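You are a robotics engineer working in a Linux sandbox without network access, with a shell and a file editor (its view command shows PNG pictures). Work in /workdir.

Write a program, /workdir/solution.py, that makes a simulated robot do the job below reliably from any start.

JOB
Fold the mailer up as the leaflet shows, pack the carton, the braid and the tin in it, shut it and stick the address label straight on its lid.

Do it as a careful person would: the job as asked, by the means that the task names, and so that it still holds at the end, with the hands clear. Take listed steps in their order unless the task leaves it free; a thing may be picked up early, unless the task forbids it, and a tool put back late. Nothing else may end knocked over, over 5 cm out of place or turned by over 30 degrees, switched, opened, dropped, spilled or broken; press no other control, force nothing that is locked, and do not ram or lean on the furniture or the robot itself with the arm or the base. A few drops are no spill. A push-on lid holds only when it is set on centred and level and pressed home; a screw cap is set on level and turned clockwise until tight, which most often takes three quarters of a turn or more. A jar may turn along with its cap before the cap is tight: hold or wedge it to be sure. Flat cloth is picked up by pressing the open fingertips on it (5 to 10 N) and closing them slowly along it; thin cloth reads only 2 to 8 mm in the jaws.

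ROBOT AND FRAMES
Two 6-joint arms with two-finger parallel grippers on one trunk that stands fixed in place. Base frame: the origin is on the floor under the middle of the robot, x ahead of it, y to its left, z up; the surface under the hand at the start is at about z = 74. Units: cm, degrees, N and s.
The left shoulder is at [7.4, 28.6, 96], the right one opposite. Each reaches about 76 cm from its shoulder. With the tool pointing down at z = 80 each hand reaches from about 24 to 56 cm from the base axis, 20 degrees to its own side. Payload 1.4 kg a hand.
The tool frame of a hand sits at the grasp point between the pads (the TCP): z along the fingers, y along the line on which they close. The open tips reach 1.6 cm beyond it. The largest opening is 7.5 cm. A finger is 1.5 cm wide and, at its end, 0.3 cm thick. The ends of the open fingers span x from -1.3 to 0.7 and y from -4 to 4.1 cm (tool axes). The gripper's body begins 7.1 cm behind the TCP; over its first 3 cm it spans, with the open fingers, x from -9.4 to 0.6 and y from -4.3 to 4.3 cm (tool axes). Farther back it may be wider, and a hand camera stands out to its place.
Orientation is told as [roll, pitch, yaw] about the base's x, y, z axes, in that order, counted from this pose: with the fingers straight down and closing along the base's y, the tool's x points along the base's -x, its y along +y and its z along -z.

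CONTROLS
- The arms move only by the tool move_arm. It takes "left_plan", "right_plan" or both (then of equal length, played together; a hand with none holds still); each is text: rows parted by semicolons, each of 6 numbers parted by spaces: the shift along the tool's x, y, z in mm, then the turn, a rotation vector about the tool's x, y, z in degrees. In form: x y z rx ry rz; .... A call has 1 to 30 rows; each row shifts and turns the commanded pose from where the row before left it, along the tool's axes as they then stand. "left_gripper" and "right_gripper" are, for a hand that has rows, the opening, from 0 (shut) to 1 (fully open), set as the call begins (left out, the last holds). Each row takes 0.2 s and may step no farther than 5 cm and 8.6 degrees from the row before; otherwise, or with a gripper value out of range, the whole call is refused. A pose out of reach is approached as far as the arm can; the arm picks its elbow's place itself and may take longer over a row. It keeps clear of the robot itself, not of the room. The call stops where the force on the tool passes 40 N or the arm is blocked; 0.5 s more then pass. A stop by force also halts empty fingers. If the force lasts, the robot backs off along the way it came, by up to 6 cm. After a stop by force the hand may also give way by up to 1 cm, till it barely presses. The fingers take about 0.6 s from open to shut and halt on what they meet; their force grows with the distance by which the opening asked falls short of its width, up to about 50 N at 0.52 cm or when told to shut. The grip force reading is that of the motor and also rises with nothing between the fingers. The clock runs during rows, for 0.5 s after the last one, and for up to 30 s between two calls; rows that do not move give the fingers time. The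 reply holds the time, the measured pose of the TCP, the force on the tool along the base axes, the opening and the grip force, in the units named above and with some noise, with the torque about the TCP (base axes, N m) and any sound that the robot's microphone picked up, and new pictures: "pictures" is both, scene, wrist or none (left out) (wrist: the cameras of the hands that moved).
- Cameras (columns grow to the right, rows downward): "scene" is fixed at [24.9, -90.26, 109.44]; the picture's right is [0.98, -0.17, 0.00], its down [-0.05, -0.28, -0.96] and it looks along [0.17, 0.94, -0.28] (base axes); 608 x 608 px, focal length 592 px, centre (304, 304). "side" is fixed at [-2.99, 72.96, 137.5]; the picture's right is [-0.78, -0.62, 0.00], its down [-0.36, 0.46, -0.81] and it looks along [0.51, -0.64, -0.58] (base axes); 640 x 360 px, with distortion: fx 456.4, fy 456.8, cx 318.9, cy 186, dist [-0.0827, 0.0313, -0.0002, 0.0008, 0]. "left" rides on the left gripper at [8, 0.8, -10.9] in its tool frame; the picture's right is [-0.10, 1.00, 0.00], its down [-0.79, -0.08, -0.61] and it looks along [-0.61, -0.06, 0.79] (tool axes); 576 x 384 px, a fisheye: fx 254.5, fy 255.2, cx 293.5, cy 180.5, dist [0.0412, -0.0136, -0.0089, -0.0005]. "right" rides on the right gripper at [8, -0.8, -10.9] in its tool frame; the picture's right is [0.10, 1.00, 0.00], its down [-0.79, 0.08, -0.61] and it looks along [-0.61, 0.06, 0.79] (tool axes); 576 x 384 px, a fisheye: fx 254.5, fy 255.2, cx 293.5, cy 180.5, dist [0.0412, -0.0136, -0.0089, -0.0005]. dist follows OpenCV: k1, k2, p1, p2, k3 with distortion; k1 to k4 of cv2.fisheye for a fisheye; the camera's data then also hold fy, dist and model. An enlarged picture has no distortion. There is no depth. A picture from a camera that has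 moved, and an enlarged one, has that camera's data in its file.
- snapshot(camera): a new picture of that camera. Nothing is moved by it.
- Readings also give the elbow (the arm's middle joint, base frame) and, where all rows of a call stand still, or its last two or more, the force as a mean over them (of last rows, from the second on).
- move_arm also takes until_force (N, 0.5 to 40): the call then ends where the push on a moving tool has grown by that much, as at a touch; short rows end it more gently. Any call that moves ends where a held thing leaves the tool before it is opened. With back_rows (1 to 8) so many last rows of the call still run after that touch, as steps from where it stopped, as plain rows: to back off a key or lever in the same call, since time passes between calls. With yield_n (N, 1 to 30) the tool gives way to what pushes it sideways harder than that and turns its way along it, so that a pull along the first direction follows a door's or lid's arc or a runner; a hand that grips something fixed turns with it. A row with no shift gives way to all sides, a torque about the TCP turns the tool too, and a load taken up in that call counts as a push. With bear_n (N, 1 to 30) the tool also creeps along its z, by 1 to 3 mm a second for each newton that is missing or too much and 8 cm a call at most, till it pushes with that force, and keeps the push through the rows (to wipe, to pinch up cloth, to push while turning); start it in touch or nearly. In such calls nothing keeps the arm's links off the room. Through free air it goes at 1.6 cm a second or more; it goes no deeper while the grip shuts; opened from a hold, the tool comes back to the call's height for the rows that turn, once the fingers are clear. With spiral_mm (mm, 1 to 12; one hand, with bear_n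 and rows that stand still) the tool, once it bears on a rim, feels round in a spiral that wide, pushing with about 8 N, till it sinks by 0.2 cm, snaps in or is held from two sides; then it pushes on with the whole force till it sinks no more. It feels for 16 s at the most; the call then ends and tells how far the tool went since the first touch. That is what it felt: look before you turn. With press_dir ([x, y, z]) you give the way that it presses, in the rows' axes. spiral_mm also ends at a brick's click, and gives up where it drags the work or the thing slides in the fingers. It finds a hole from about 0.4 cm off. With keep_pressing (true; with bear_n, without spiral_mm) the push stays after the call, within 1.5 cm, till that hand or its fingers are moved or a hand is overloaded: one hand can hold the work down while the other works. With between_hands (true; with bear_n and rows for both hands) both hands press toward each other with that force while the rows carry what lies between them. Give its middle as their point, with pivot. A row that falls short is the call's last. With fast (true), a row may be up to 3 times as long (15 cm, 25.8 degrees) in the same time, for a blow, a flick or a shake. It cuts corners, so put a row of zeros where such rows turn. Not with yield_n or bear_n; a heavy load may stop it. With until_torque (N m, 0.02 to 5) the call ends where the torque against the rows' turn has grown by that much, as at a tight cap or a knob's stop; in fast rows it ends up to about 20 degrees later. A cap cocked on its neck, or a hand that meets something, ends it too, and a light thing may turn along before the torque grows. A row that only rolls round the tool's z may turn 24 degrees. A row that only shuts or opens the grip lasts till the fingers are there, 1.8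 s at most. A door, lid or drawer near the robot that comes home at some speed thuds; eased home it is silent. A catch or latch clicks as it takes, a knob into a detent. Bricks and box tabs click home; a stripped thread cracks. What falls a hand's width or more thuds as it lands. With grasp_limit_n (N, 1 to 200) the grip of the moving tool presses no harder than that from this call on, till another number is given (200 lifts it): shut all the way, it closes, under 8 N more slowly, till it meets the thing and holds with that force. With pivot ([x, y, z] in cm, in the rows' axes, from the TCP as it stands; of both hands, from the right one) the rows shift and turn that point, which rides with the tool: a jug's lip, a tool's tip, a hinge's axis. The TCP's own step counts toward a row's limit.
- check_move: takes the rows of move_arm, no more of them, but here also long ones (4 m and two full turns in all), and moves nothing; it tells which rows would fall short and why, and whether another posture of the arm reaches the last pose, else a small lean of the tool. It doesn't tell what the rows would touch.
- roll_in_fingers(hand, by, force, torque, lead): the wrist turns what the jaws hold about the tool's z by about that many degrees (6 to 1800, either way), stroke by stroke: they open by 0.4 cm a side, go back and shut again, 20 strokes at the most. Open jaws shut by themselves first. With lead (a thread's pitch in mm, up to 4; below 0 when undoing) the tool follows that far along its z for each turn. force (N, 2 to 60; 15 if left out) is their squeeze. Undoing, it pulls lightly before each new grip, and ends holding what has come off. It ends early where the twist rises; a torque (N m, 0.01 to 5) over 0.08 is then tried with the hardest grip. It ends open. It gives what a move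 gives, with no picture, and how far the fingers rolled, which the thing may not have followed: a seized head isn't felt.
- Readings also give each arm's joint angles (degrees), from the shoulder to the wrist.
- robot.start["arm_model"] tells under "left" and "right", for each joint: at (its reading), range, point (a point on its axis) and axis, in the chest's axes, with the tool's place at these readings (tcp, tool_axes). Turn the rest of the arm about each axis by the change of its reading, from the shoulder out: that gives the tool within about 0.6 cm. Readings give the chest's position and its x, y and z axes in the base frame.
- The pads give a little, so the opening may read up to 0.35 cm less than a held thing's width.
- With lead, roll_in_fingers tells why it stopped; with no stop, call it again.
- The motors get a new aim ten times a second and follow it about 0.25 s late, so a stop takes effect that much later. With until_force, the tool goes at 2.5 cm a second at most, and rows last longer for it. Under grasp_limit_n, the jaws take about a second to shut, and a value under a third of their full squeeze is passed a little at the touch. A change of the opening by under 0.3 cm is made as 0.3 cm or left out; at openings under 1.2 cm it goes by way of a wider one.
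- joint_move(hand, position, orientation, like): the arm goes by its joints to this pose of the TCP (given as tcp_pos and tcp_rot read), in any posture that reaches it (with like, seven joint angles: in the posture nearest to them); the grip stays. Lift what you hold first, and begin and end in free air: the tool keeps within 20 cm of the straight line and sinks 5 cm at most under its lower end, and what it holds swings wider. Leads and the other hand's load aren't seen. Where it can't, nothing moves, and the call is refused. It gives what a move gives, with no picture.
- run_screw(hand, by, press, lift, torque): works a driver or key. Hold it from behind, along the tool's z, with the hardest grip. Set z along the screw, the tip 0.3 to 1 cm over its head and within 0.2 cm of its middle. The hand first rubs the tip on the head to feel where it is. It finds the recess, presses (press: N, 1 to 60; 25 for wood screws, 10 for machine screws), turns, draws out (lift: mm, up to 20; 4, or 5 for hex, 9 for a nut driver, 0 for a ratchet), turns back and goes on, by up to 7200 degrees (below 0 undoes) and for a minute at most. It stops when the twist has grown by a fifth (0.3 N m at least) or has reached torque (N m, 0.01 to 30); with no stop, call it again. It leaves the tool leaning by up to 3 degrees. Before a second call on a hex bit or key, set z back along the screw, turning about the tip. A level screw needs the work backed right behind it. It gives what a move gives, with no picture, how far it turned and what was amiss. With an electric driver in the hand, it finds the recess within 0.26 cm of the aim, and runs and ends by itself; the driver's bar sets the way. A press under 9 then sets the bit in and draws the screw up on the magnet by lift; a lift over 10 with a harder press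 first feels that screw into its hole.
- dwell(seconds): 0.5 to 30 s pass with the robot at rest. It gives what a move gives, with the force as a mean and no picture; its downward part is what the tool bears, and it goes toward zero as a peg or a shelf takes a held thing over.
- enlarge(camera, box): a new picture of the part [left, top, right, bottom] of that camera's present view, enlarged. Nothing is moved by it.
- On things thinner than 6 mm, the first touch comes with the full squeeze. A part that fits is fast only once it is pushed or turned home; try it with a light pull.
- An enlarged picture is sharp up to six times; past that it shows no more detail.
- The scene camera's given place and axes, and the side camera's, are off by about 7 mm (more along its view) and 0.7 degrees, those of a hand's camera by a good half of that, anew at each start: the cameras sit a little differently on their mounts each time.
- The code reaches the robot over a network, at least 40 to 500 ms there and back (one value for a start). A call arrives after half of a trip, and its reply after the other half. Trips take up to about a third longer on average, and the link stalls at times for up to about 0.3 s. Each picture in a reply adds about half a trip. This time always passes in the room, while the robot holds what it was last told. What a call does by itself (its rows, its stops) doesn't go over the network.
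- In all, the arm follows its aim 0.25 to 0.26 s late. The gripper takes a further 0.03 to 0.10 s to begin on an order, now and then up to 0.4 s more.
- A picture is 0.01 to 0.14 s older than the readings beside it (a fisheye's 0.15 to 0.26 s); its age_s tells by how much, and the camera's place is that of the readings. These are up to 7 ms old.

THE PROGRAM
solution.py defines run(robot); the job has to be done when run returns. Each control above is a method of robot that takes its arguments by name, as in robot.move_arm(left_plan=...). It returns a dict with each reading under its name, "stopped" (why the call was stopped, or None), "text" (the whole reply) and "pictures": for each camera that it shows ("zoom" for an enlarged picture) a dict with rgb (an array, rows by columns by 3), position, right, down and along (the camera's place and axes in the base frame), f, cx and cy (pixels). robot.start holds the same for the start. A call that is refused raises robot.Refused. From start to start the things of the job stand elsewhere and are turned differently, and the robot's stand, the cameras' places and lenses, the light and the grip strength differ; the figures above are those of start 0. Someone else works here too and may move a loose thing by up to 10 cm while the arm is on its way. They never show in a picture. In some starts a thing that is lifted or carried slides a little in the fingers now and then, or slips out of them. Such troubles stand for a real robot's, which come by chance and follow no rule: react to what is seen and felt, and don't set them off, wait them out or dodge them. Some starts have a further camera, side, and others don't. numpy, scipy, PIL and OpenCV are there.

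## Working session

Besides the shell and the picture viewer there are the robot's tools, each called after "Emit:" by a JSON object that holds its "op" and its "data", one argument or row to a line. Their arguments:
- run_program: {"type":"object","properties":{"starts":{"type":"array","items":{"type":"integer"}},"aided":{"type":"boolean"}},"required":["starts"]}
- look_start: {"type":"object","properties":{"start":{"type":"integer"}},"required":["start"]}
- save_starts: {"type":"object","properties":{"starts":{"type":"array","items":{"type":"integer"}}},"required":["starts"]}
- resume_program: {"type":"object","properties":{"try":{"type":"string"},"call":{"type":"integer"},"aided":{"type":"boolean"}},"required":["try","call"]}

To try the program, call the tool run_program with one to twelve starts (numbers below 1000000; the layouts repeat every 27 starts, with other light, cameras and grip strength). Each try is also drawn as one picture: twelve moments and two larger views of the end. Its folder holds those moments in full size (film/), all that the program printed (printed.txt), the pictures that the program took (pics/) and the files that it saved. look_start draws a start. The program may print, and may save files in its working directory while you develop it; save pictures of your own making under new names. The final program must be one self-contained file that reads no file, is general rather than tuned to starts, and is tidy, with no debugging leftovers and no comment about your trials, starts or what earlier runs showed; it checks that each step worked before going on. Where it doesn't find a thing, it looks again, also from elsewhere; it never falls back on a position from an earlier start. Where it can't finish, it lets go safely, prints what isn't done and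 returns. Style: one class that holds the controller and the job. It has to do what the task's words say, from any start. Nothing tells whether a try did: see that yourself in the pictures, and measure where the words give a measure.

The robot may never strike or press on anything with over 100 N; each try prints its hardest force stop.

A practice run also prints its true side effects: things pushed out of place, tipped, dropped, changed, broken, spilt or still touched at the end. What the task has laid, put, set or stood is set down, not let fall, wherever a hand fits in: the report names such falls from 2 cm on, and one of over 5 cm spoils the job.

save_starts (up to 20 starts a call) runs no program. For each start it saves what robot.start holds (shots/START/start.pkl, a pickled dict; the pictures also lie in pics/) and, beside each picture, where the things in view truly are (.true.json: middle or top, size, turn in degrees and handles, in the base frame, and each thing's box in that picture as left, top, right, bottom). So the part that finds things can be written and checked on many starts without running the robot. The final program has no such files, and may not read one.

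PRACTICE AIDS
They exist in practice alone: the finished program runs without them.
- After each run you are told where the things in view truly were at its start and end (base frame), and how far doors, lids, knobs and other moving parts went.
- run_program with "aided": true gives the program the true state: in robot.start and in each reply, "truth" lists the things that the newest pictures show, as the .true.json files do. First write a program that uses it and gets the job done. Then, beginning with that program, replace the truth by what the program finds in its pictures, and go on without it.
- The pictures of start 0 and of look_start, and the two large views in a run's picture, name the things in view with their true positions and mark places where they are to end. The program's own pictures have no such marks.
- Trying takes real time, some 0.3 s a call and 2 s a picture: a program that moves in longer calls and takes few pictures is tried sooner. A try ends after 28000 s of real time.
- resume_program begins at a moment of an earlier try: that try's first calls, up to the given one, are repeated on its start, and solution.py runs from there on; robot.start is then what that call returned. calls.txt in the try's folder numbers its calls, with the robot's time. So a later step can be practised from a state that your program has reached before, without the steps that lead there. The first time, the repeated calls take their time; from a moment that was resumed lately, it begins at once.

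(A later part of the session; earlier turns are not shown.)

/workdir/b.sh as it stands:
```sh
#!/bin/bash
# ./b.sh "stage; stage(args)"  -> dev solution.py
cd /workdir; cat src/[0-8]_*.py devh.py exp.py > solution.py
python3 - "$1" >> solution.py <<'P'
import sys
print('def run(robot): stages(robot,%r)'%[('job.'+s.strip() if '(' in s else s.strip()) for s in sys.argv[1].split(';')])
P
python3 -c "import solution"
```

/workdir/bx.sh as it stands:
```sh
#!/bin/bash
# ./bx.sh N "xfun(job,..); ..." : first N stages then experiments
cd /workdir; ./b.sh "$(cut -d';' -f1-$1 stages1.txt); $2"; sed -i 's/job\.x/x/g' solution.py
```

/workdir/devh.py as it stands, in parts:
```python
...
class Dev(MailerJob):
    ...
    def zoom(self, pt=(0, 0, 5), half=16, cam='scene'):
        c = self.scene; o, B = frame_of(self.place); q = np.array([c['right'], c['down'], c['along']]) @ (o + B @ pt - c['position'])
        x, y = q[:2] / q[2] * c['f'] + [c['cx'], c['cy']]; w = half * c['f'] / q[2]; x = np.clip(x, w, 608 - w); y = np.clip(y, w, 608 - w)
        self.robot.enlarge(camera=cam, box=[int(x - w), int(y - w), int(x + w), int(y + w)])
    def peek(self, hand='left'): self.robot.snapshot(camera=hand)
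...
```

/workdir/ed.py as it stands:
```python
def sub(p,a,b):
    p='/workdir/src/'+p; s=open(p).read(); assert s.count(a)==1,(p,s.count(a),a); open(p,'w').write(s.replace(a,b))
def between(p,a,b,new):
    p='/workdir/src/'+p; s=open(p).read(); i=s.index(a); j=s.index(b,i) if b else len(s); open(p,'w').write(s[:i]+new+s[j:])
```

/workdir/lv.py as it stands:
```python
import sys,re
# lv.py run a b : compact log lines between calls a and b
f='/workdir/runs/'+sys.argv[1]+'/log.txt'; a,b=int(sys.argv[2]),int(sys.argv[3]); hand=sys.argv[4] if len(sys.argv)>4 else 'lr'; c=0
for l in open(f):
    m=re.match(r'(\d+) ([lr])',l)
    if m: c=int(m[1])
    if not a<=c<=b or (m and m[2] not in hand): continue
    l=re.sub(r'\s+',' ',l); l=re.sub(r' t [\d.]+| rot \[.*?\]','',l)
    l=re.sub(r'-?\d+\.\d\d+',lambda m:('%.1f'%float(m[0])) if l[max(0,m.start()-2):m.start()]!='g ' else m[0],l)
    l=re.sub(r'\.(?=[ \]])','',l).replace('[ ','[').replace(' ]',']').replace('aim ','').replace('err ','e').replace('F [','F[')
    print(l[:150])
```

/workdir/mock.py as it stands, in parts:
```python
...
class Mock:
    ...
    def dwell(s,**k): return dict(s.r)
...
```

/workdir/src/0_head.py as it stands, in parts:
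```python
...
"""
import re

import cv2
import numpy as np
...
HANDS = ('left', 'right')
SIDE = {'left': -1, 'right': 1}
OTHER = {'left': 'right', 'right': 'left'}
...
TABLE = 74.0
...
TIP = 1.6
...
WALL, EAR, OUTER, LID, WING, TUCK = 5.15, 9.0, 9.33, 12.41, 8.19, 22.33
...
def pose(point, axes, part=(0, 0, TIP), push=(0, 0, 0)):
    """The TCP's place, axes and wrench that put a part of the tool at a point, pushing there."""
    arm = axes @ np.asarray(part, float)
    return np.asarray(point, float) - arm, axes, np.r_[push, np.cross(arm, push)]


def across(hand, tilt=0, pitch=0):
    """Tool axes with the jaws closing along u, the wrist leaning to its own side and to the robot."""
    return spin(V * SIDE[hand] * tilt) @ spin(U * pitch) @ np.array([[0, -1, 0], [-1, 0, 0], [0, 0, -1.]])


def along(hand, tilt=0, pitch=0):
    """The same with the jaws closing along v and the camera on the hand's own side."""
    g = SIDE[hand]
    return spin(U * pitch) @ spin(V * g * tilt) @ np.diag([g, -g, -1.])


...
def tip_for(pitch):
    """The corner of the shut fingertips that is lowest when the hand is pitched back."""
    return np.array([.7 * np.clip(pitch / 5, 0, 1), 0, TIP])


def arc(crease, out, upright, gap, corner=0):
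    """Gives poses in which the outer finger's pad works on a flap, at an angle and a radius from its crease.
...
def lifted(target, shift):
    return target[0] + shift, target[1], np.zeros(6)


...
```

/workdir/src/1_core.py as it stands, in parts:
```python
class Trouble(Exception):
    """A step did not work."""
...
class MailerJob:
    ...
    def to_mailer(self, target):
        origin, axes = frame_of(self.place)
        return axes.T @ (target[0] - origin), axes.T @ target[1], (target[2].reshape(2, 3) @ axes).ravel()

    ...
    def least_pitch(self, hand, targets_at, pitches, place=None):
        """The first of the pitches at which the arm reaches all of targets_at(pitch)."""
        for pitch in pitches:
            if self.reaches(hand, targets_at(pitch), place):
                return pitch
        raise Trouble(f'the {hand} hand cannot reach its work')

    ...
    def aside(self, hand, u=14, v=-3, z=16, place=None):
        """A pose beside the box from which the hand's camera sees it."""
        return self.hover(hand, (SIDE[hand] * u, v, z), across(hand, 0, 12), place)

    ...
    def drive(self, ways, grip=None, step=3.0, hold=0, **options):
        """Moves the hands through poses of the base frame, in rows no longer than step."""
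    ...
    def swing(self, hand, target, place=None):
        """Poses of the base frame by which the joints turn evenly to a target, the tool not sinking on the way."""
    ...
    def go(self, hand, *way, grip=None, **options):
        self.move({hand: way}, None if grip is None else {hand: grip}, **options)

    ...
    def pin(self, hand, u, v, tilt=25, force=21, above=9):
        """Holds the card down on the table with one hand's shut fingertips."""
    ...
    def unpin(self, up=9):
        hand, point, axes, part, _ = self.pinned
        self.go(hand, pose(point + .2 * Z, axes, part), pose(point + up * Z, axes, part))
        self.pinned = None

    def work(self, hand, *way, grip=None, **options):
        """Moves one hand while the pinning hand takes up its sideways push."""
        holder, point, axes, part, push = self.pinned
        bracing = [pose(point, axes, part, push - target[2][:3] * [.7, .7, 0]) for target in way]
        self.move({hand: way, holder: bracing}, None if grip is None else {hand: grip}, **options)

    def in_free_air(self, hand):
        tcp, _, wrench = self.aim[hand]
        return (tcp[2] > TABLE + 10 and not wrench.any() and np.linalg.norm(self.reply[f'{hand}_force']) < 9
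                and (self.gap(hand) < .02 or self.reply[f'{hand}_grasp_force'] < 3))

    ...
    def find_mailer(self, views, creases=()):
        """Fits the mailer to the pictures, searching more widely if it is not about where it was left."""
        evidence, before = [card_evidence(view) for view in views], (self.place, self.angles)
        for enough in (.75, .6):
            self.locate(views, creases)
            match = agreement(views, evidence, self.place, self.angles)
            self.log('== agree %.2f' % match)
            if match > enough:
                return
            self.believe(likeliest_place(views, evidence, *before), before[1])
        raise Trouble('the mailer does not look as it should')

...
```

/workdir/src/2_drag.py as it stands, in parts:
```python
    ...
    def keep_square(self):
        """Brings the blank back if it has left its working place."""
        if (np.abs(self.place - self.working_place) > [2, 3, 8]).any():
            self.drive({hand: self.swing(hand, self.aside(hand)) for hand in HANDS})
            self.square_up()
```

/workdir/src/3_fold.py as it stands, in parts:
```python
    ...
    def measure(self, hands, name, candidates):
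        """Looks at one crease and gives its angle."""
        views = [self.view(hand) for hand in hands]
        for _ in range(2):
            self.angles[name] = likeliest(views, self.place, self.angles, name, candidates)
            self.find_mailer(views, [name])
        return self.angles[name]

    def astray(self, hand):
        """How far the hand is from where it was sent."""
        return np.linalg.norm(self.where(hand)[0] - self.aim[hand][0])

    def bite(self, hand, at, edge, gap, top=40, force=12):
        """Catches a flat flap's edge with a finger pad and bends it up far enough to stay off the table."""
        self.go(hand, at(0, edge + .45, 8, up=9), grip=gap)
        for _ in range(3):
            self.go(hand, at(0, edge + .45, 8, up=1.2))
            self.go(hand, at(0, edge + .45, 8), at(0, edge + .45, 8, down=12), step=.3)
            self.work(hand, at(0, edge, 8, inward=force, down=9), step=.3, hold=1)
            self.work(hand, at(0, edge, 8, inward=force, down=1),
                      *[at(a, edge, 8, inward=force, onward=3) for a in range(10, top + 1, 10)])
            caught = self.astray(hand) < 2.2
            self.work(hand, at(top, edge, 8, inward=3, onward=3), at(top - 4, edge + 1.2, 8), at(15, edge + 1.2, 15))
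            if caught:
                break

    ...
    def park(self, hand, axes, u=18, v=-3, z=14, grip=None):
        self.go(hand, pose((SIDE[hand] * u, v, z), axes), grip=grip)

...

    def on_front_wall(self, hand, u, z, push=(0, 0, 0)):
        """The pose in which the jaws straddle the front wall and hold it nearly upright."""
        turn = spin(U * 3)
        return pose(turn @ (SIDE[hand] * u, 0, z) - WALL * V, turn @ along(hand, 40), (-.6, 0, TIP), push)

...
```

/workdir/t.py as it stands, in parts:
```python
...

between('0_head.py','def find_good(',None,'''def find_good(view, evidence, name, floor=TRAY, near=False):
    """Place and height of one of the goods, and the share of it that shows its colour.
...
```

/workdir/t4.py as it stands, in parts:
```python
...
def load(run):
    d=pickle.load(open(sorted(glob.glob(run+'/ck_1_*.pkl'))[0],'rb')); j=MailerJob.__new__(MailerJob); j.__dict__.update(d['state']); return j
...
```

```bash
cd /workdir; cat > exp.py <<'P'
def xfront(self, top=30, low=2):
    edge, gap = LID - WALL, 4.5
    first, at = (arc((u, -WALL, 0), -V, along('right', 30), gap, .7) for u in (3, 6))
    self.drive({'right': self.swing('right', pose((18, -3, 14), across('right', 10)))})
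    self.park('right', along('right'), v=-9)
    self.pin('left', 1.5, 0, 30)
    self.bite('right', first, edge, gap, top, 15)
    self.unpin(3)
    self.pin('left', -4, 2.5, 15, above=3)
    self.peek('right')
    for p in (at(10, edge + 1.2, 20), at(low, edge + .7, 20), at(low, edge + .15, 20), at(low, edge - .4, 20), at(7, edge - .65, 20, onward=2), at(12, edge - .9, 20, onward=4), at(20, edge - .9, 20, onward=4)):
        self.work('right', p, step=1)
        self.zoom((5, -12, 1), 4)
P
./bx.sh 4 "xfront(job)"
```

```text
(no output)
```

Emit:
{"op": "resume_program", "data": {
  "try": "092_start582",
  "call": 70,
  "aided": true
}}

```text
start 582: the program ran to its end; ended at 148 s after 31 calls; force stops 0; side effects: parcel is still touched; parcel front is still touched; picture: runs/093_start582/film.png
truly, at the start (base frame, cm): mailer middle [47.8, 5.3, 74.1], turned -64.0 degrees; carton middle [58.6, -28.9, 75.2], turned 96.0 degrees; mailer inside top [48.1, 5.5, 74.3], turned -64.0 degrees; braid middle [50.4, -29.3, 75.2], turned 89.0 degrees; tin middle [42.1, -29.8, 75.2], turned 101.0 degrees; address label middle [50.3, 43.8, 81.5], turned -76.0 degrees; mailer left inner wall middle [38.7, 24.1, 74.1], turned to 0.0 degrees (shut 90.0, open 0.0); label feeder middle [54.2, 44.8, 77.7], turned -76.0 degrees; mailer left wall top middle [40.4, 20.6, 74.1], turned to 0.0 degrees (shut 90.0, open 0.0); mailer left outer wall middle [42.1, 17.0, 74.1], turned to -0.0 degrees (shut 90.0, open 0.0); order tray middle [50.4, -29.3, 74.6], turned 93.0 degrees; mailer left front ear middle [35.1, 11.7, 74.1], turned to -0.0 degrees (shut 90.0, open 0.0); mailer left back ear middle [50.7, 19.2, 74.1], turned to 0.0 degrees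 (shut 90.0, open 0.0)
truly, at the end (base frame, cm): mailer middle [38.7, 3.6, 74.1], turned -92.0 degrees; carton middle [58.6, -28.9, 75.2], turned 96.0 degrees; mailer inside top [39.1, 3.6, 74.3], turned -92.0 degrees; braid middle [50.4, -29.3, 75.2], turned 89.0 degrees; tin middle [42.1, -29.8, 75.2], turned 101.0 degrees; address label middle [50.3, 43.8, 81.5], turned -76.0 degrees; mailer right front ear middle [29.8, -7.4, 75.1], turned to 0.0 degrees (shut 90.0, open 0.0); mailer front wall middle [30.1, 3.9, 75.2], turned to 16.5 degrees (shut 90.0, open 0.0); mailer left back ear middle [47.7, 12.2, 76.4], turned to 91.1 degrees (shut 90.0, open 0.0); mailer back wall middle [47.5, 3.3, 74.1], turned to 0.0 degrees (shut 90.0, open 0.0); mailer left outer wall middle [39.2, 16.6, 74.2], turned to 0.0 degrees (shut 90.0, open 0.0); mailer right outer wall middle [38.3, -9.4, 74.2], turned to -0.0 degrees (shut 90.0, open 0.0); mailer left wall top middle [39.3, 20.5, 74.2], turned to 0.0 degrees (shut 90.0, open 0.0); mailer left front ear middle [30.6, 15.1, 75.2], turned to 0.1 degrees (shut 90.0, open 0.0); mailer right back ear middle [47.1, -5.7, 76.4], turned to 91.0 degrees (shut 90.0, open 0.0); mailer right wall top middle [38.1, -13.4, 74.2], turned to 0.0 degrees (shut 90.0, open 0.0)
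truly, parts that move: mailer left inner wall turns from 90 (shut) to 0 (open) degrees: 0 at the start, 0 to 0 on the way, 0 at the end; mailer left wall top turns from 90 (shut) to 0 (open) degrees: 0 at the start, 0 to 0 on the way, 0 at the end; mailer left outer wall turns from 90 (shut) to 0 (open) degrees: -0 at the start, -0 to -0 on the way, 0 at the end; mailer left front ear turns from 90 (shut) to 0 (open) degrees: -0 at the start, -0 to 0.1 on the way, 0.1 at the end; mailer left back ear turns from 90 (shut) to 0 (open) degrees: 0 at the start, 0 to 172 on the way, 91.1 at the end; mailer right front ear turns from 90 (shut) to 0 (open) degrees: -0 at the start, -0 to -0 on the way, 0 at the end; mailer front wall turns from 90 (shut) to 0 (open) degrees: 0 at the start, 0 to 25.4 on the way, 16.5 at the end; mailer right wall top turns from 90 (shut) to 0 (open) degrees: 0 at the start, 0 to 0 on the way, 0 at the end
```

```bash
cd /workdir; python3 lv.py 093_start582 76 110 r; ls runs/093_start582/pics | grep zoom
```

```text
76 r [2.4 -10.7 9.7] e[0.1 0.2 0.1] F[-2 1 1] g 4.48 0.1 
77 r [2.4 -10.7 1.9] e[0.0 0.2 0.2] F[-0 -1 3] g 4.48 0.0 
78 r [2.4 -10.7 0.7] e[0.3 -0.3 -0.2] F[5 -1 30] g 4.46 0.0 
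79 r [2.4 -10.2 0.7] e[0.5 0.4 0.3] F[5 -19 16] g 4.62 6.6 
80 r [2.4 -9.3 4.3] e[0.5 0.3 -0.1] F[-0 -16 0] g 4.62 7.2 
81 r [2.4 -11.2 3.1] e[-0.1 0.1 0.1] F[1 -0 2] g 4.48 0.0 
== press l 21 up -0.3 felt 22 in 2 
 T 86 fw=6.8 lbe=91.1 rbe=91.0 [[38.7, 3.6, 74.1], -92.0, 0] 
87 r [5.4 -11.5 2.6] e[-0.1 -0.1 -0.1] F[-2 2 -1] g 4.48 0.1 
 T 88 fw=6.8 lbe=91.1 rbe=91.0 [[38.7, 3.6, 74.1], -92.0, 0] 
89 r [5.4 -11.1 1.4] e[-0.0 -0.1 0.2] F[9 -7 20] g 4.48 0.1 
 T 90 fw=6.8 lbe=91.1 rbe=91.0 [[38.7, 3.6, 74.1], -92.0, 0] 
91 r [5.4 -10.6 1.4] e[0.0 -0.5 0.1] F[13 -12 30] g 4.48 0.1 
 T 92 fw=6.8 lbe=91.1 rbe=91.0 [[38.7, 3.6, 74.1], -92.0, 0] 
93 r [5.4 -10.0 1.3] e[0.1 -0.9 0.0] F[13 -12 33] g 4.48 0.5 
 T 94 fw=6.8 lbe=91.1 rbe=91.0 [[38.7, 3.6, 74.1], -92.0, 0] 
95 r [5.4 -9.7 1.9] e[-0.2 -0.5 -0.0] F[-1 -3 1] g 4.51 1.2 
 T 96 fw=6.8 lbe=91.1 rbe=91.0 [[38.7, 3.6, 74.1], -92.0, 0] 
97 r [5.4 -9.4 2.4] e[-0.1 -0.6 -0.2] F[-1 -5 0] g 4.51 2.2 
 T 98 fw=9.6 lbe=91.1 rbe=91.0 [[38.7, 3.6, 74.1], -92.0, 0] 
99 r [5.4 -9.1 3.3] e[-0.1 -0.6 -0.2] F[2 -7 -2] g 4.51 2.4 
 T 100 fw=16.5 lbe=91.1 rbe=91.0 [[38.7, 3.6, 74.1], -92.0, 0] 
== end at call 101 real 53 
109_zoom.json
109_zoom.png
112_zoom.json
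112_zoom.png
114_zoom.json
114_zoom.png
116_zoom.json
116_zoom.png
118_zoom.json
118_zoom.png
120_zoom.json
120_zoom.png
122_zoom.json
122_zoom.png
```

```bash
cd /workdir; python3 - <<'P'
from PIL import Image
ims=[Image.open('runs/093_start582/pics/%d_zoom.png'%k).resize((400,400)) for k in (109,112,116,118,120,122)]
m=Image.new('RGB',(1200,800))
for i,im in enumerate(ims): m.paste(im,(400*(i%3),400*(i//3)))
m.save('v/m.png')
P
```

```text
(no output)
```

View /workdir/v/m.png

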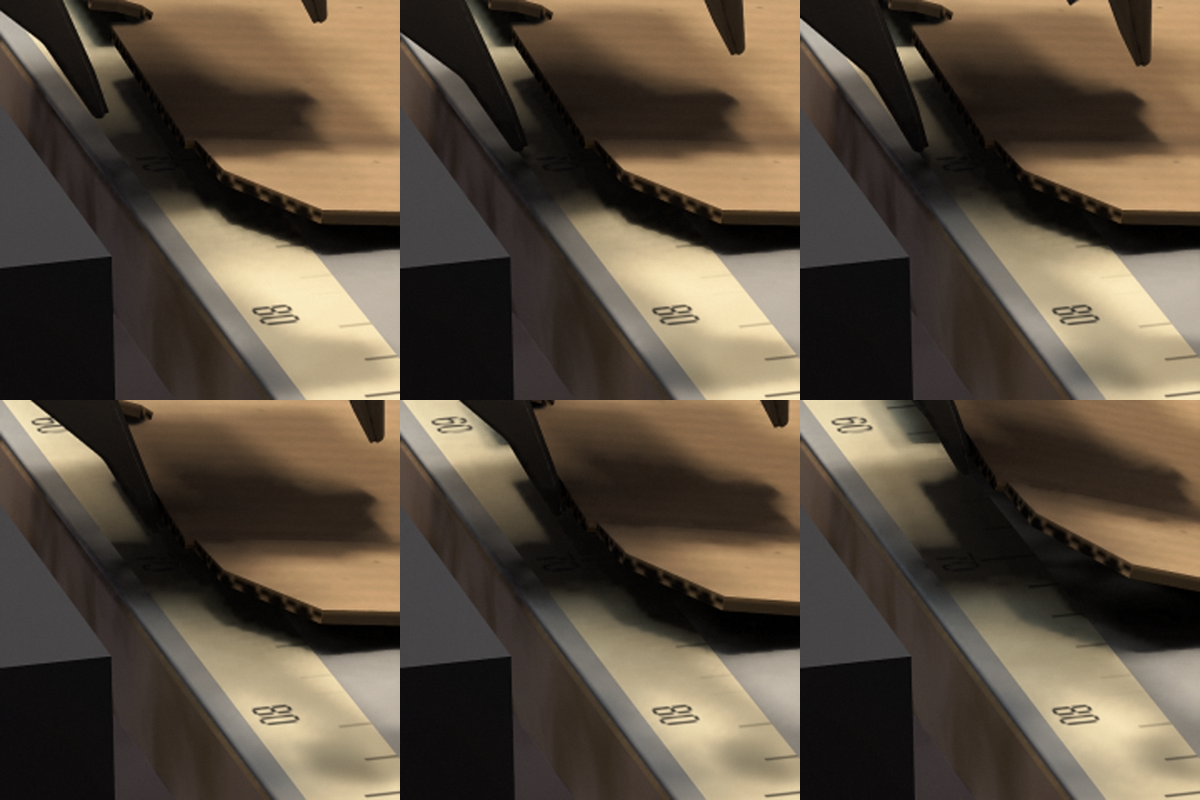

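```bash
cd /workdir; sed -i 's/self.zoom((5, -12, 1), 4)/self.peek("right")/' exp.py; ./bx.sh 4 "xfront(job,45,7)"
```

```text
(no output)
```

Emit:
{"op": "resume_program", "data": {
  "try": "092_start582",
  "call": 70,
  "aided": true
}}

```text
start 582: the program ran to its end; ended at 148 s after 31 calls; force stops 0; side effects: parcel is still touched; parcel front is still touched; picture: runs/094_start582/film.png
truly, at the start (base frame, cm): mailer middle [47.8, 5.3, 74.1], turned -64.0 degrees; carton middle [58.6, -28.9, 75.2], turned 96.0 degrees; mailer inside top [48.1, 5.5, 74.3], turned -64.0 degrees; braid middle [50.4, -29.3, 75.2], turned 89.0 degrees; tin middle [42.1, -29.8, 75.2], turned 101.0 degrees; address label middle [50.3, 43.8, 81.5], turned -76.0 degrees; mailer left inner wall middle [38.7, 24.1, 74.1], turned to 0.0 degrees (shut 90.0, open 0.0); label feeder middle [54.2, 44.8, 77.7], turned -76.0 degrees; mailer left wall top middle [40.4, 20.6, 74.1], turned to 0.0 degrees (shut 90.0, open 0.0); mailer left outer wall middle [42.1, 17.0, 74.1], turned to -0.0 degrees (shut 90.0, open 0.0); order tray middle [50.4, -29.3, 74.6], turned 93.0 degrees; mailer left front ear middle [35.1, 11.7, 74.1], turned to -0.0 degrees (shut 90.0, open 0.0); mailer left back ear middle [50.7, 19.2, 74.1], turned to 0.0 degrees (shut 90.0, open 0.0)
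truly, at the end (base frame, cm): mailer middle [38.7, 3.6, 74.1], turned -92.0 degrees; carton middle [58.6, -28.9, 75.2], turned 96.0 degrees; mailer inside top [39.1, 3.6, 74.3], turned -92.0 degrees; braid middle [50.4, -29.3, 75.2], turned 89.0 degrees; tin middle [42.1, -29.8, 75.2], turned 101.0 degrees; address label middle [50.3, 43.8, 81.5], turned -76.0 degrees; mailer right front ear middle [30.0, -7.4, 75.5], turned to 0.0 degrees (shut 90.0, open 0.0); mailer front wall middle [30.3, 3.9, 75.6], turned to 23.0 degrees (shut 90.0, open 0.0); mailer left back ear middle [47.7, 12.2, 76.4], turned to 91.1 degrees (shut 90.0, open 0.0); mailer back wall middle [47.5, 3.3, 74.1], turned to 0.0 degrees (shut 90.0, open 0.0); mailer left outer wall middle [39.2, 16.6, 74.2], turned to 0.0 degrees (shut 90.0, open 0.0); mailer right outer wall middle [38.3, -9.4, 74.2], turned to 0.0 degrees (shut 90.0, open 0.0); mailer left front ear middle [30.8, 15.1, 75.5], turned to 0.1 degrees (shut 90.0, open 0.0); mailer left wall top middle [39.3, 20.6, 74.2], turned to 0.0 degrees (shut 90.0, open 0.0); mailer right back ear middle [47.1, -5.7, 76.4], turned to 91.0 degrees (shut 90.0, open 0.0); mailer right wall top middle [38.1, -13.4, 74.2], turned to 0.0 degrees (shut 90.0, open 0.0)
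truly, parts that move: mailer left inner wall turns from 90 (shut) to 0 (open) degrees: 0 at the start, 0 to 0 on the way, 0 at the end; mailer left wall top turns from 90 (shut) to 0 (open) degrees: 0 at the start, 0 to 0 on the way, 0 at the end; mailer left outer wall turns from 90 (shut) to 0 (open) degrees: -0 at the start, -0 to -0 on the way, 0 at the end; mailer left front ear turns from 90 (shut) to 0 (open) degrees: -0 at the start, -0 to 0.1 on the way, 0.1 at the end; mailer left back ear turns from 90 (shut) to 0 (open) degrees: 0 at the start, 0 to 91.2 on the way, 91.1 at the end; mailer right back ear turns from 90 (shut) to 0 (open) degrees: 91.1 at the start, 91 to 91.1 on the way, 91 at the end; mailer back wall turns from 90 (shut) to 0 (open) degrees: -0 at the start, -0 to -0 on the way, 0 at the end; mailer left lid wing turns from 90 (shut) to 0 (open) degrees: 0 at the start, 0 to 0 on the way, 0 at the end
```

```bash
cd /workdir; python3 lv.py 094_start582 76 110 r; python3 lv.py 092_start582 28 50 | grep -E "^.. r|T "
```

```text
76 r [2.4 -10.7 9.7] e[0.1 0.2 0.1] F[-2 1 1] g 4.48 0.1 
77 r [2.4 -10.7 1.9] e[0.0 0.2 0.2] F[1 -1 3] g 4.48 0.0 
78 r [2.4 -10.7 0.7] e[0.2 -0.2 -0.1] F[5 -2 28] g 4.46 0.0 
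79 r [2.4 -10.2 0.7] e[0.5 0.4 0.3] F[5 -19 17] g 4.62 6.8 
80 r [2.4 -8.5 5.3] e[0.5 0.1 -0.3] F[-0 -14 1] g 4.59 6.6 
81 r [2.4 -11.2 3.1] e[-0.1 0.1 0.1] F[1 -1 -1] g 4.48 0.1 
== press l 21 up -0.3 felt 22 in 2 
 T 86 fw=11.9 lbe=91.1 rbe=91.0 [[38.7, 3.6, 74.1], -92.0, 0] 
87 r [5.4 -11.5 2.6] e[-0.1 -0.1 -0.1] F[-3 2 -2] g 4.48 0.1 
 T 88 fw=11.9 lbe=91.1 rbe=91.0 [[38.7, 3.6, 74.1], -92.0, 0] 
89 r [5.4 -11.1 2.1] e[0.0 0.0 0.1] F[2 -2 2] g 4.48 0.0 
 T 90 fw=11.9 lbe=91.1 rbe=91.0 [[38.7, 3.6, 74.1], -92.0, 0] 
91 r [5.4 -10.5 2] e[0.0 0.0 -0.1] F[2 -2 2] g 4.48 0.1 
 T 92 fw=11.9 lbe=91.1 rbe=91.0 [[38.7, 3.6, 74.1], -92.0, 0] 
93 r [5.4 -10.0 1.9] e[0 -0.1 0.0] F[3 -2 2] g 4.48 0.1 
 T 94 fw=11.9 lbe=91.1 rbe=91.0 [[38.7, 3.6, 74.1], -92.0, 0] 
95 r [5.4 -9.7 1.9] e[-0.1 -0.2 0.0] F[4 -4 3] g 4.48 0.4 
 T 96 fw=12.2 lbe=91.1 rbe=91.0 [[38.7, 3.6, 74.1], -92.0, 0] 
97 r [5.4 -9.4 2.4] e[-0.1 -0.3 -0.2] F[-1 -3 -3] g 4.51 2.5 
 T 98 fw=14.6 lbe=91.1 rbe=91.0 [[38.7, 3.6, 74.1], -92.0, 0] 
99 r [5.4 -9.1 3.3] e[-0.0 -0.2 -0.0] F[4 -5 -3] g 4.51 1.5 
 T 100 fw=22.9 lbe=91.1 rbe=91.0 [[38.7, 3.6, 74.1], -92.0, 0] 
== end at call 101 real 55 
29 r [9 -6 12] e[0.1 0.2 0.1] F[-1 -1 1] g 7.48 0.0 
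 T 30 [[38.9, 3.6, 74.2], -92.0, 0] 
 T 31 [[38.9, 3.6, 74.2], -92.0, 0] 
32 r [12 -1 10] e[0.1 -0.1 0.1] F[0 0 2] g 7.48 0.1 
 T 33 [[38.9, 3.6, 74.2], -92.0, 0] 
 T 34 [[38.9, 3.6, 74.2], -92.0, 0] 
35 r [10 2 12] e[0.1 -0.2 -0.2] F[1 -0 -1] g 7.48 0.1 
 T 36 [[38.9, 3.6, 74.2], -92.0, 0] 
 T 37 [[38.9, 3.6, 74.2], -92.0, 0] 
42 r [11.9 8.2 9.4] e[0.1 0.1 0.2] F[2 -6 -1] g 4.48 0.1 
43 r [11.9 8.2 1.6] e[0.1 0.1 0.2] F[1 0 3] g 4.48 0.2 
44 r [11.9 8.2 0.4] e[0.2 -0.1 -0.5] F[1 -2 15] g 4.46 0.1 
45 r [11.4 8.2 0.4] e[-0.6 -0.1 -0.2] F[15 -5 6] g 4.59 5.6 
46 r [10.3 8.2 3.4] e[-0.5 -0.1 -0.1] F[9 2 4] g 4.56 4.3 
47 r [12.5 8.2 2.2] e[0.1 -0.0 -0.1] F[-2 4 -1] g 4.48 0.1 
48 r [3.7 8.2 2] e[0.2 -0.1 -0.1] F[3 -5 6] g 4.46 0.1 
 T 49 rbe=172.0 [[38.8, 3.4, 74.2], -92.0, 0] 
50 r [10.6 8.2 8.7] e[-0.1 -0.1 -0.1] F[1 -3 -1] g 4.48 0.0 
```

```bash
cd /workdir; export OMP_NUM_THREADS=1 OPENBLAS_NUM_THREADS=1; grep -E "agree|== loc|== crease|== stand|lbe" runs/092_start585/log.txt | head -30 | cut -c1-120; grep "== cal" runs/092_start585/log.txt | tail -1; cat ov.py; python3 - <<'P'
import pickle,numpy as np
from solution import *
K=pickle.load(open('runs/092_start585/kept.pkl','rb'))
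for v in K[:12]:
    print(v['call'],v['hand'],np.round(v['joints'],1),np.round(v['torques'],2))
P
```

```text
== loc 0 [ 37.95   9.4  -89.59] {'right back ear': 85}
== agree 0.82
== loc 0 [ 37.95   9.4  -89.6 ] {'right back ear': 85}
== agree 0.82
   T 66 lbe=172.0 rbe=92.9 [[38.4, 9.5, 74.2], -90.0, 0]
   T 69 lbe=92.7 rbe=92.9 [[38.4, 9.5, 74.2], -90.0, 0]
   T 70 lbe=92.7 rbe=92.9 [[38.4, 9.5, 74.2], -90.0, 0]
== loc 0 [ 38.32   9.34 -90.37] {'left back ear': 64}
== agree 0.62
== loc 0 [ 38.32   9.34 -90.37] {'left back ear': 72}
== agree 0.63
== loc 0 [ 38.32   9.34 -90.37] {'left back ear': 64}
== agree 0.62
== loc 0 [ 38.32   9.34 -90.37] {'left back ear': 64}
== agree 0.62
   T 77 lbe=172.0 rbe=92.9 [[38.4, 9.5, 74.2], -90.0, 0]
   T 80 lbe=97.9 rbe=92.9 [[38.4, 9.5, 74.2], -90.0, 0]
   T 81 lbe=97.9 rbe=92.9 [[38.4, 9.5, 74.2], -90.0, 0]
== loc 0 [ 38.36   9.41 -90.29] {'left back ear': 75}
== agree 0.65
== loc 0 [ 38.36   9.41 -90.29] {'left back ear': 75}
== agree 0.65
== loc 0 [ 38.36   9.41 -90.29] {'left back ear': 75}
== agree 0.65
== loc 0 [ 38.36   9.41 -90.29] {'left back ear': 75}
== agree 0.65
== stand_front_wall from call 82 real 224
   T 100 fw=149.4 lbe=97.8 lfe=-37.4 rbe=92.9 rfe=-37.4 [[38.2, 9.4, 74.1], -90.0, 0]
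   T 103 fw=89.2 lbe=97.8 lfe=-19.3 rbe=92.9 rfe=-19.3 [[38.2, 9.4, 74.1], -90.0, 0]
   T 104 fw=89.2 lbe=97.8 lfe=-19.3 rbe=92.9 rfe=-19.3 [[38.2, 9.4, 74.1], -90.0, 0]
== cal 8 0.91 [ 0.72  0.15 -0.44  2.86  1.72  3.9  -0.02 -0.18  0.13  0.28  0.34  0.2   0.04  0.16  0.47  0.51  1.41  0.15  0.22] [ 0.57 -0.35 -0.17 -5.41  2.25  2.51 -0.72  0.51  0.71 -0.24  0.22 -0.1   0.06  0.17  0.43  0.49 -1.84  0.24  0.47] [ 38.52   9.62 -90.09]
import sys,pickle
exec(open('solution.py').read())
# ov.py run call... : kept views with the believed outline and card evidence -> v/m.png
K={v['call']:v for v in pickle.load(open('runs/'+sys.argv[1]+'/kept.pkl','rb'))}
if len(sys.argv)==2: print(list(K)); sys.exit()
rows=[]
for c in sys.argv[2:]:
    k=K[int(c)]; v=dict(make_view(dict(k,right=k['axes'][0],down=k['axes'][1],along=k['axes'][2]))); 
    nxt=[x for x in K.values() if x['call']>k['call']+1]; ang=nxt[0]['angles'] if nxt else k['angles']
    im=(255*(k['rgb'][...,::-1]/255.)**.8).astype(np.uint8).copy(); e=card_evidence(v)
    for p in mailer_rims(k['place'],{n:ang[n] for n in ang if n in k['angles'] or 'back ear' in n}).values(): cv2.polylines(im,[np.int32(project(v,p[:,0]))],True,(0,255,0),1)
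    rows.append(np.hstack([im,np.dstack([np.uint8(127+127*e)]*3)]))
im=np.vstack(rows); cv2.imwrite('v/m.png',cv2.resize(im,None,fx=.75,fy=.75,interpolation=cv2.INTER_AREA))
52 left [12.9 42.4 81.  46.7 63.5 11.4] [ 0.   10.31  4.9   0.24  0.19 -0.14]
53 right [25.7 55.7 56.3 58.1 72.  26.8] [ 0.   11.79  5.16  0.27  0.22 -0.11]
69 left [ 4.6 35.6 91.  42.3 68.7  4. ] [ 0.    9.5   4.83  0.27  0.13 -0.11]
70 right [31.9 74.  20.9 74.8 66.4 32.2] [ 0.   12.88  5.17  0.29  0.27 -0.13]
80 left [ 4.7 36.9 88.8 43.5 68.5  3.3] [ 0.    9.67  4.86  0.27  0.13 -0.11]
81 right [31.7 73.3 22.4 73.9 66.6 32.7] [ 0.   12.87  5.19  0.29  0.27 -0.13]
103 left [17.  32.6 94.7 44.6 73.4 14.4] [ 0.    9.06  4.74  0.21  0.16 -0.09]
104 right [ 51.5  16.9 111.9  25.3  77.5 -40.5] [ 0.    7.51  5.18  0.7  -0.11  0.04]
118 left [  2.5   2.3 133.6  34.6  48.7 -89.1] [ 0.    5.06  4.73  0.55 -0.02  0.05]
119 right [ 44.2  24.8 109.3  18.   62.2 -41.7] [ 0.    8.39  5.03  0.76 -0.03  0.  ]
131 left [ 19.7   2.3 134.7  20.8  51.7 -68.5] [ 0.    5.21  4.89  0.75 -0.02  0.04]
132 right [ 33.6  17.9 118.3  20.7  57.4 -51.6] [ 0.    7.33  4.86  0.69 -0.03 -0.  ]
```

```bash
cd /workdir; export OMP_NUM_THREADS=1 OPENBLAS_NUM_THREADS=1; python3 ov.py 092_start585 69 70; python3 lv.py 092_start585 54 70
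```

```text
55 r [2.5 7.5 1.3] e[0.1 0.1 0.1] F[5 -7 1] g 0.0 44.6 
56 r [2.5 7.5 -0.1] e[0.1 0.2 0.5] F[3 -0 6] g 0.0 44.6 
57 r [2.5 7.5 0.0] e[0.4 -0.0 -0.4] F[5 -0 26] g 0.0 44.6 
58 r [2.5 7.5 0.2] e[0.4 -0.0 -0.6] F[5 3 23] g 0.0 44.9 
== press r 21 up -0.1 felt 23 in 3 
59 l [-11.9 8.2 9.4] e[0.1 -0.1 -0.1] F[1 5 -1] g 4.49 0.1 
60 l [-11.9 8.2 1.6] e[0.1 0.1 0.1] F[0 -0 2] g 4.49 0.0 
61 l [-11.9 8.2 0.4] e[-0.0 -0.2 -0.3] F[0 -2 16] g 4.48 0.0 
62 l [-11.4 8.2 0.4] e[0.6 -0.2 -0.1] F[-13 -3 10] g 4.59 5.3 
62 r [2.5 7.5 0.2] e[-0.4 -0.1 -0.3] F[13 -2 20] g 0.0 44.7 
63 l [-10.3 8.2 3.4] e[0.3 -0.2 -0.3] F[-11 0 4] g 4.58 4.8 
63 r [2.5 7.5 0.2] e[-0.4 -0.1 -0.3] F[11 -1 22] g 0.0 44.7 
64 l [-12.5 8.2 2.2] e[0.0 0.0 0.3] F[-0 0 2] g 4.49 0.1 
64 r [2.5 7.5 0.2] e[0.0 0.0 -0.6] F[2 3 22] g 0.0 44.6 
65 l [-3.7 8.2 2] e[-0.2 -0.1 0.1] F[-2 -0 7] g 4.48 0.0 
 T 66 lbe=172.0 rbe=92.9 [[38.4, 9.5, 74.2], -90.0, 0] 
67 l [-10.6 8.2 8.7] e[0.1 0.0 -0.0] F[0 6 -1] g 4.49 0.1 
68 r [2.5 7.5 9.2] e[-0.2 0.1 0.1] F[2 -4 0] g 0.0 43.8 
 T 69 lbe=92.7 rbe=92.9 [[38.4, 9.5, 74.2], -90.0, 0] 
 T 70 lbe=92.7 rbe=92.9 [[38.4, 9.5, 74.2], -90.0, 0] 
== loc 0 [38.3 9.3 -90.4] {'left back ear': 64} 
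== agree 0.6 
== loc 0 [38.3 9.3 -90.4] {'left back ear': 72} 
== agree 0.6 
== loc 0 [38.3 9.3 -90.4] {'left back ear': 64} 
== agree 0.6 
== loc 0 [38.3 9.3 -90.4] {'left back ear': 64} 
== agree 0.6 
```

View /workdir/v/m.png

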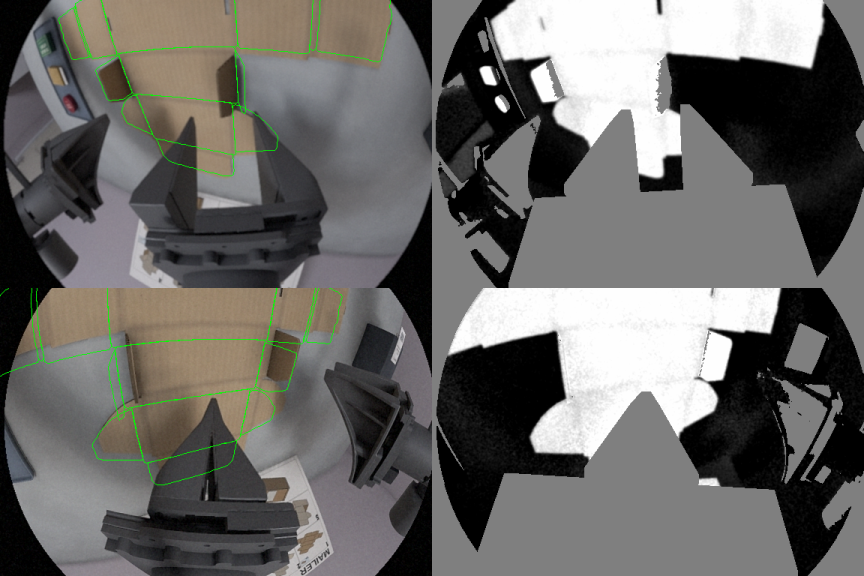

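```bash
cd /workdir; export OMP_NUM_THREADS=1 OPENBLAS_NUM_THREADS=1; : > exp.py; python3 - <<'P'
from ed import *
sub('0_head.py','import re\n','import re\nfrom contextlib import contextmanager\n')
sub('1_core.py','for enough in (.75, .6):','for enough in (.75, .5):')
sub('1_core.py','''    def in_free_air(self, hand):''','''    @contextmanager
    def warily(self):
        """Lifts both hands off the card if a move is stopped, so that the step can be tried again."""
        try:
            yield
        except Blocked:
            self.pinned = None
            self.drive({hand: [lifted(aim, Z * max(0, TABLE + 12 - aim[0][2]))] for hand, aim in self.aim.items()})

    def in_free_air(self, hand):''')
between('3_fold.py','    def bite(','    def on_front_wall','''    def bite(self, hand, at, edge, gap, force=12):
        """Catches a flat flap's edge with a finger pad and bends it up far enough to stay off the table."""
        self.go(hand, at(0, edge + .45, 8, up=9), grip=gap)
        for _ in range(3):
            self.go(hand, at(0, edge + .45, 8, up=1.2))
            self.go(hand, at(0, edge + .45, 8), at(0, edge + .45, 8, down=12), step=.3)
            self.work(hand, at(0, edge, 8, inward=force, down=9), step=.3, hold=1)
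            self.work(hand, at(0, edge, 8, inward=force, down=1),
                      *[at(a, edge, 8, inward=force, onward=3) for a in (10, 20, 30, 40)])
            caught = self.astray(hand) < 2.2
            self.work(hand, at(40, edge, 8, inward=3, onward=3), at(36, edge + 1.2, 8), at(15, edge + 1.2, 15))
            if caught:
                break

    def fold_back_ear(self, hand):
        """Gets under a back ear and folds it right over, while the other hand holds the blank down."""
        g, v, edge, gap = SIDE[hand], 7.5, 4.65, 4.5

        def path(pitch):
            return arc((g * EAR, v, 0), g * U, across(hand, 0, pitch), gap, tip_for(pitch)[0])

        def corners(pitch):
            return [path(pitch)(0, edge, 8), path(pitch)(0, edge, 8, up=9), path(pitch)(90, edge, 28)]

        at = path(self.least_pitch(hand, corners, range(5, 41, 5)))
        self.pin(OTHER[hand], -g * 2.5, v)
        if self.angles.get(f'{hand} back ear', 0) < 12:
            self.bite(hand, at, edge, gap)
        else:
            self.go(hand, at(15, edge + 1.2, 20, up=8), at(15, edge + 1.2, 20), grip=gap)
        self.go(hand, at(4, edge + .7, 28), at(7, edge - .4, 28), *[at(a, edge - .8, 28) for a in (20, 35, 50)],
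                *[at(a, edge - 1.1, 28 + (a - 65) / 12, up=.15) for a in range(65, 166, 20)],
                at(180, edge - 1.1, 37, down=3, up=.6), step=1, hold=2)
        self.peek(hand)
        self.go(hand, *[at(a, edge - .5, 30, up=.3) for a in (150, 120, 90, 65)], at(65, edge + 4, 20), step=2)
        self.unpin()

    def crease_back_ear(self, hand):
        """Creases a back ear so that it springs back to stand upright."""
        for _ in range(5):
            self.keep_square()
            with self.warily():
                self.fold_back_ear(hand)
            self.go(OTHER[hand], self.aside(OTHER[hand], 8, 2, 11))
            if self.measure(HANDS, f'{hand} back ear', range(0, 111, 5)) > 65:
                return
        raise Trouble(f'the {hand} back ear would not fold')

    def park(self, hand, axes, u=18, v=-3, z=14):
        self.go(hand, pose((SIDE[hand] * u, v, z), axes))

    def fold_front_wall(self):
        """Gets under the front wall and folds it well over toward the base, where it is kept for a while."""
        edge, gap = LID - WALL, 4.5
        first, at = (arc((u, -WALL, 0), -V, along('right', 30), gap, .7) for u in (3, 6))
        self.drive({'right': self.swing('right', pose((18, -3, 14), across('right', 10)))})
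        self.park('right', along('right'), v=-9)
        if self.angles.get('front', 0) < 25:
            self.pin('left', 1.5, 0, 30)
            self.bite('right', first, edge, gap, 15)
            self.unpin(3)
        else:
            self.go('right', at(15, edge + 1.2, 20, up=8), grip=gap)
        self.pin('left', -4, 2.5, 15, above=self.to_mailer(self.aim['left'])[0][2] - TIP)
        self.work('right', at(12, edge + 1.2, 20), at(6.5, edge + .7, 20), at(6.5, edge - .4, 20),
                  *[at(a, edge - .9, 20, onward=4) for a in (14, 22, 35, 50, 70, 85, 100)],
                  *[at(a, edge - 1.2, 20 + (a - 100) / 4, onward=push) for a, push in ((115, 4), (130, 6), (145, 10))],
                  step=1, hold=1)
        self.robot.dwell(seconds=20)
        self.peek('right')
        self.work('right', *[at(a, edge - 1, 20 + max(0, a - 100) / 4) for a in range(130, 54, -15)],
                  at(55, edge + 2.5, 10, up=4), step=2)
        self.unpin()

    def stand_front_wall(self):
        """Creases the front wall so that it springs back to stand nearly upright."""
        for _ in range(4):
            self.keep_square()
            with self.warily():
                self.fold_front_wall()
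            if self.measure(HANDS, 'front', range(0, 91, 5)) > 60:
                self.park('left', across('left', 15))
                self.park('left', along('left', 22), 14, -8)
                return
        raise Trouble('the front wall would not fold')

''')
P
grep -n "grip=" src/*.py | grep park; ./b.sh "$(cat stages1.txt)"; cat mk.sh; cat sm2.sh
```

```text
#!/bin/bash
# mock of the stages after folding
cd /workdir; export OMP_NUM_THREADS=1 OPENBLAS_NUM_THREADS=1; ./b.sh "$(cat stages1.txt)"; Q=$(sed -e 's/look_around; //; s/; /; -/g; s/^/-/' stages0.txt)
python3 mock.py "$Q; ${2:-set_box_aside; pack; crease_wings; shut_lid; stick_label}" "$1" | sed -e 's/  */ /g; s/\[ /[/g; s/ \]/]/g; s/\. / /g; s/\.\]/]/g'
#!/bin/bash
# shorter summary: stages without notes are dropped
python3 /workdir/sm.py "$@" | sed -E 's/ (stand_front|raise_back|roll_[rl]|set_box_aside|wings)@[0-9]+ / /g; s/ (roll_[rl])@[0-9]+ / /g; s/\/0//g; s/,things \[[^]]*\] \[[^]]*\]//; s/(back_ear|front_ear)_([lr])@[0-9]+/\2/g; s/look_around@0://; s/tuck([0-9]+),tuck[0-9]+/t\1/g'
```

```bash
cd /workdir; export OMP_NUM_THREADS=1 OPENBLAS_NUM_THREADS=1; python3 - <<'P'
from ed import *
sub('3_fold.py',"above=self.to_mailer(self.aim['left'])[0][2] - TIP)","above=3)")
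P
./b.sh "$(cat stages1.txt)"; python3 -c "
for l in (11,15,22,18,13,19): print(l, 27*22+l)"
```

```text
11 605
15 609
22 616
18 612
13 607
19 613
```

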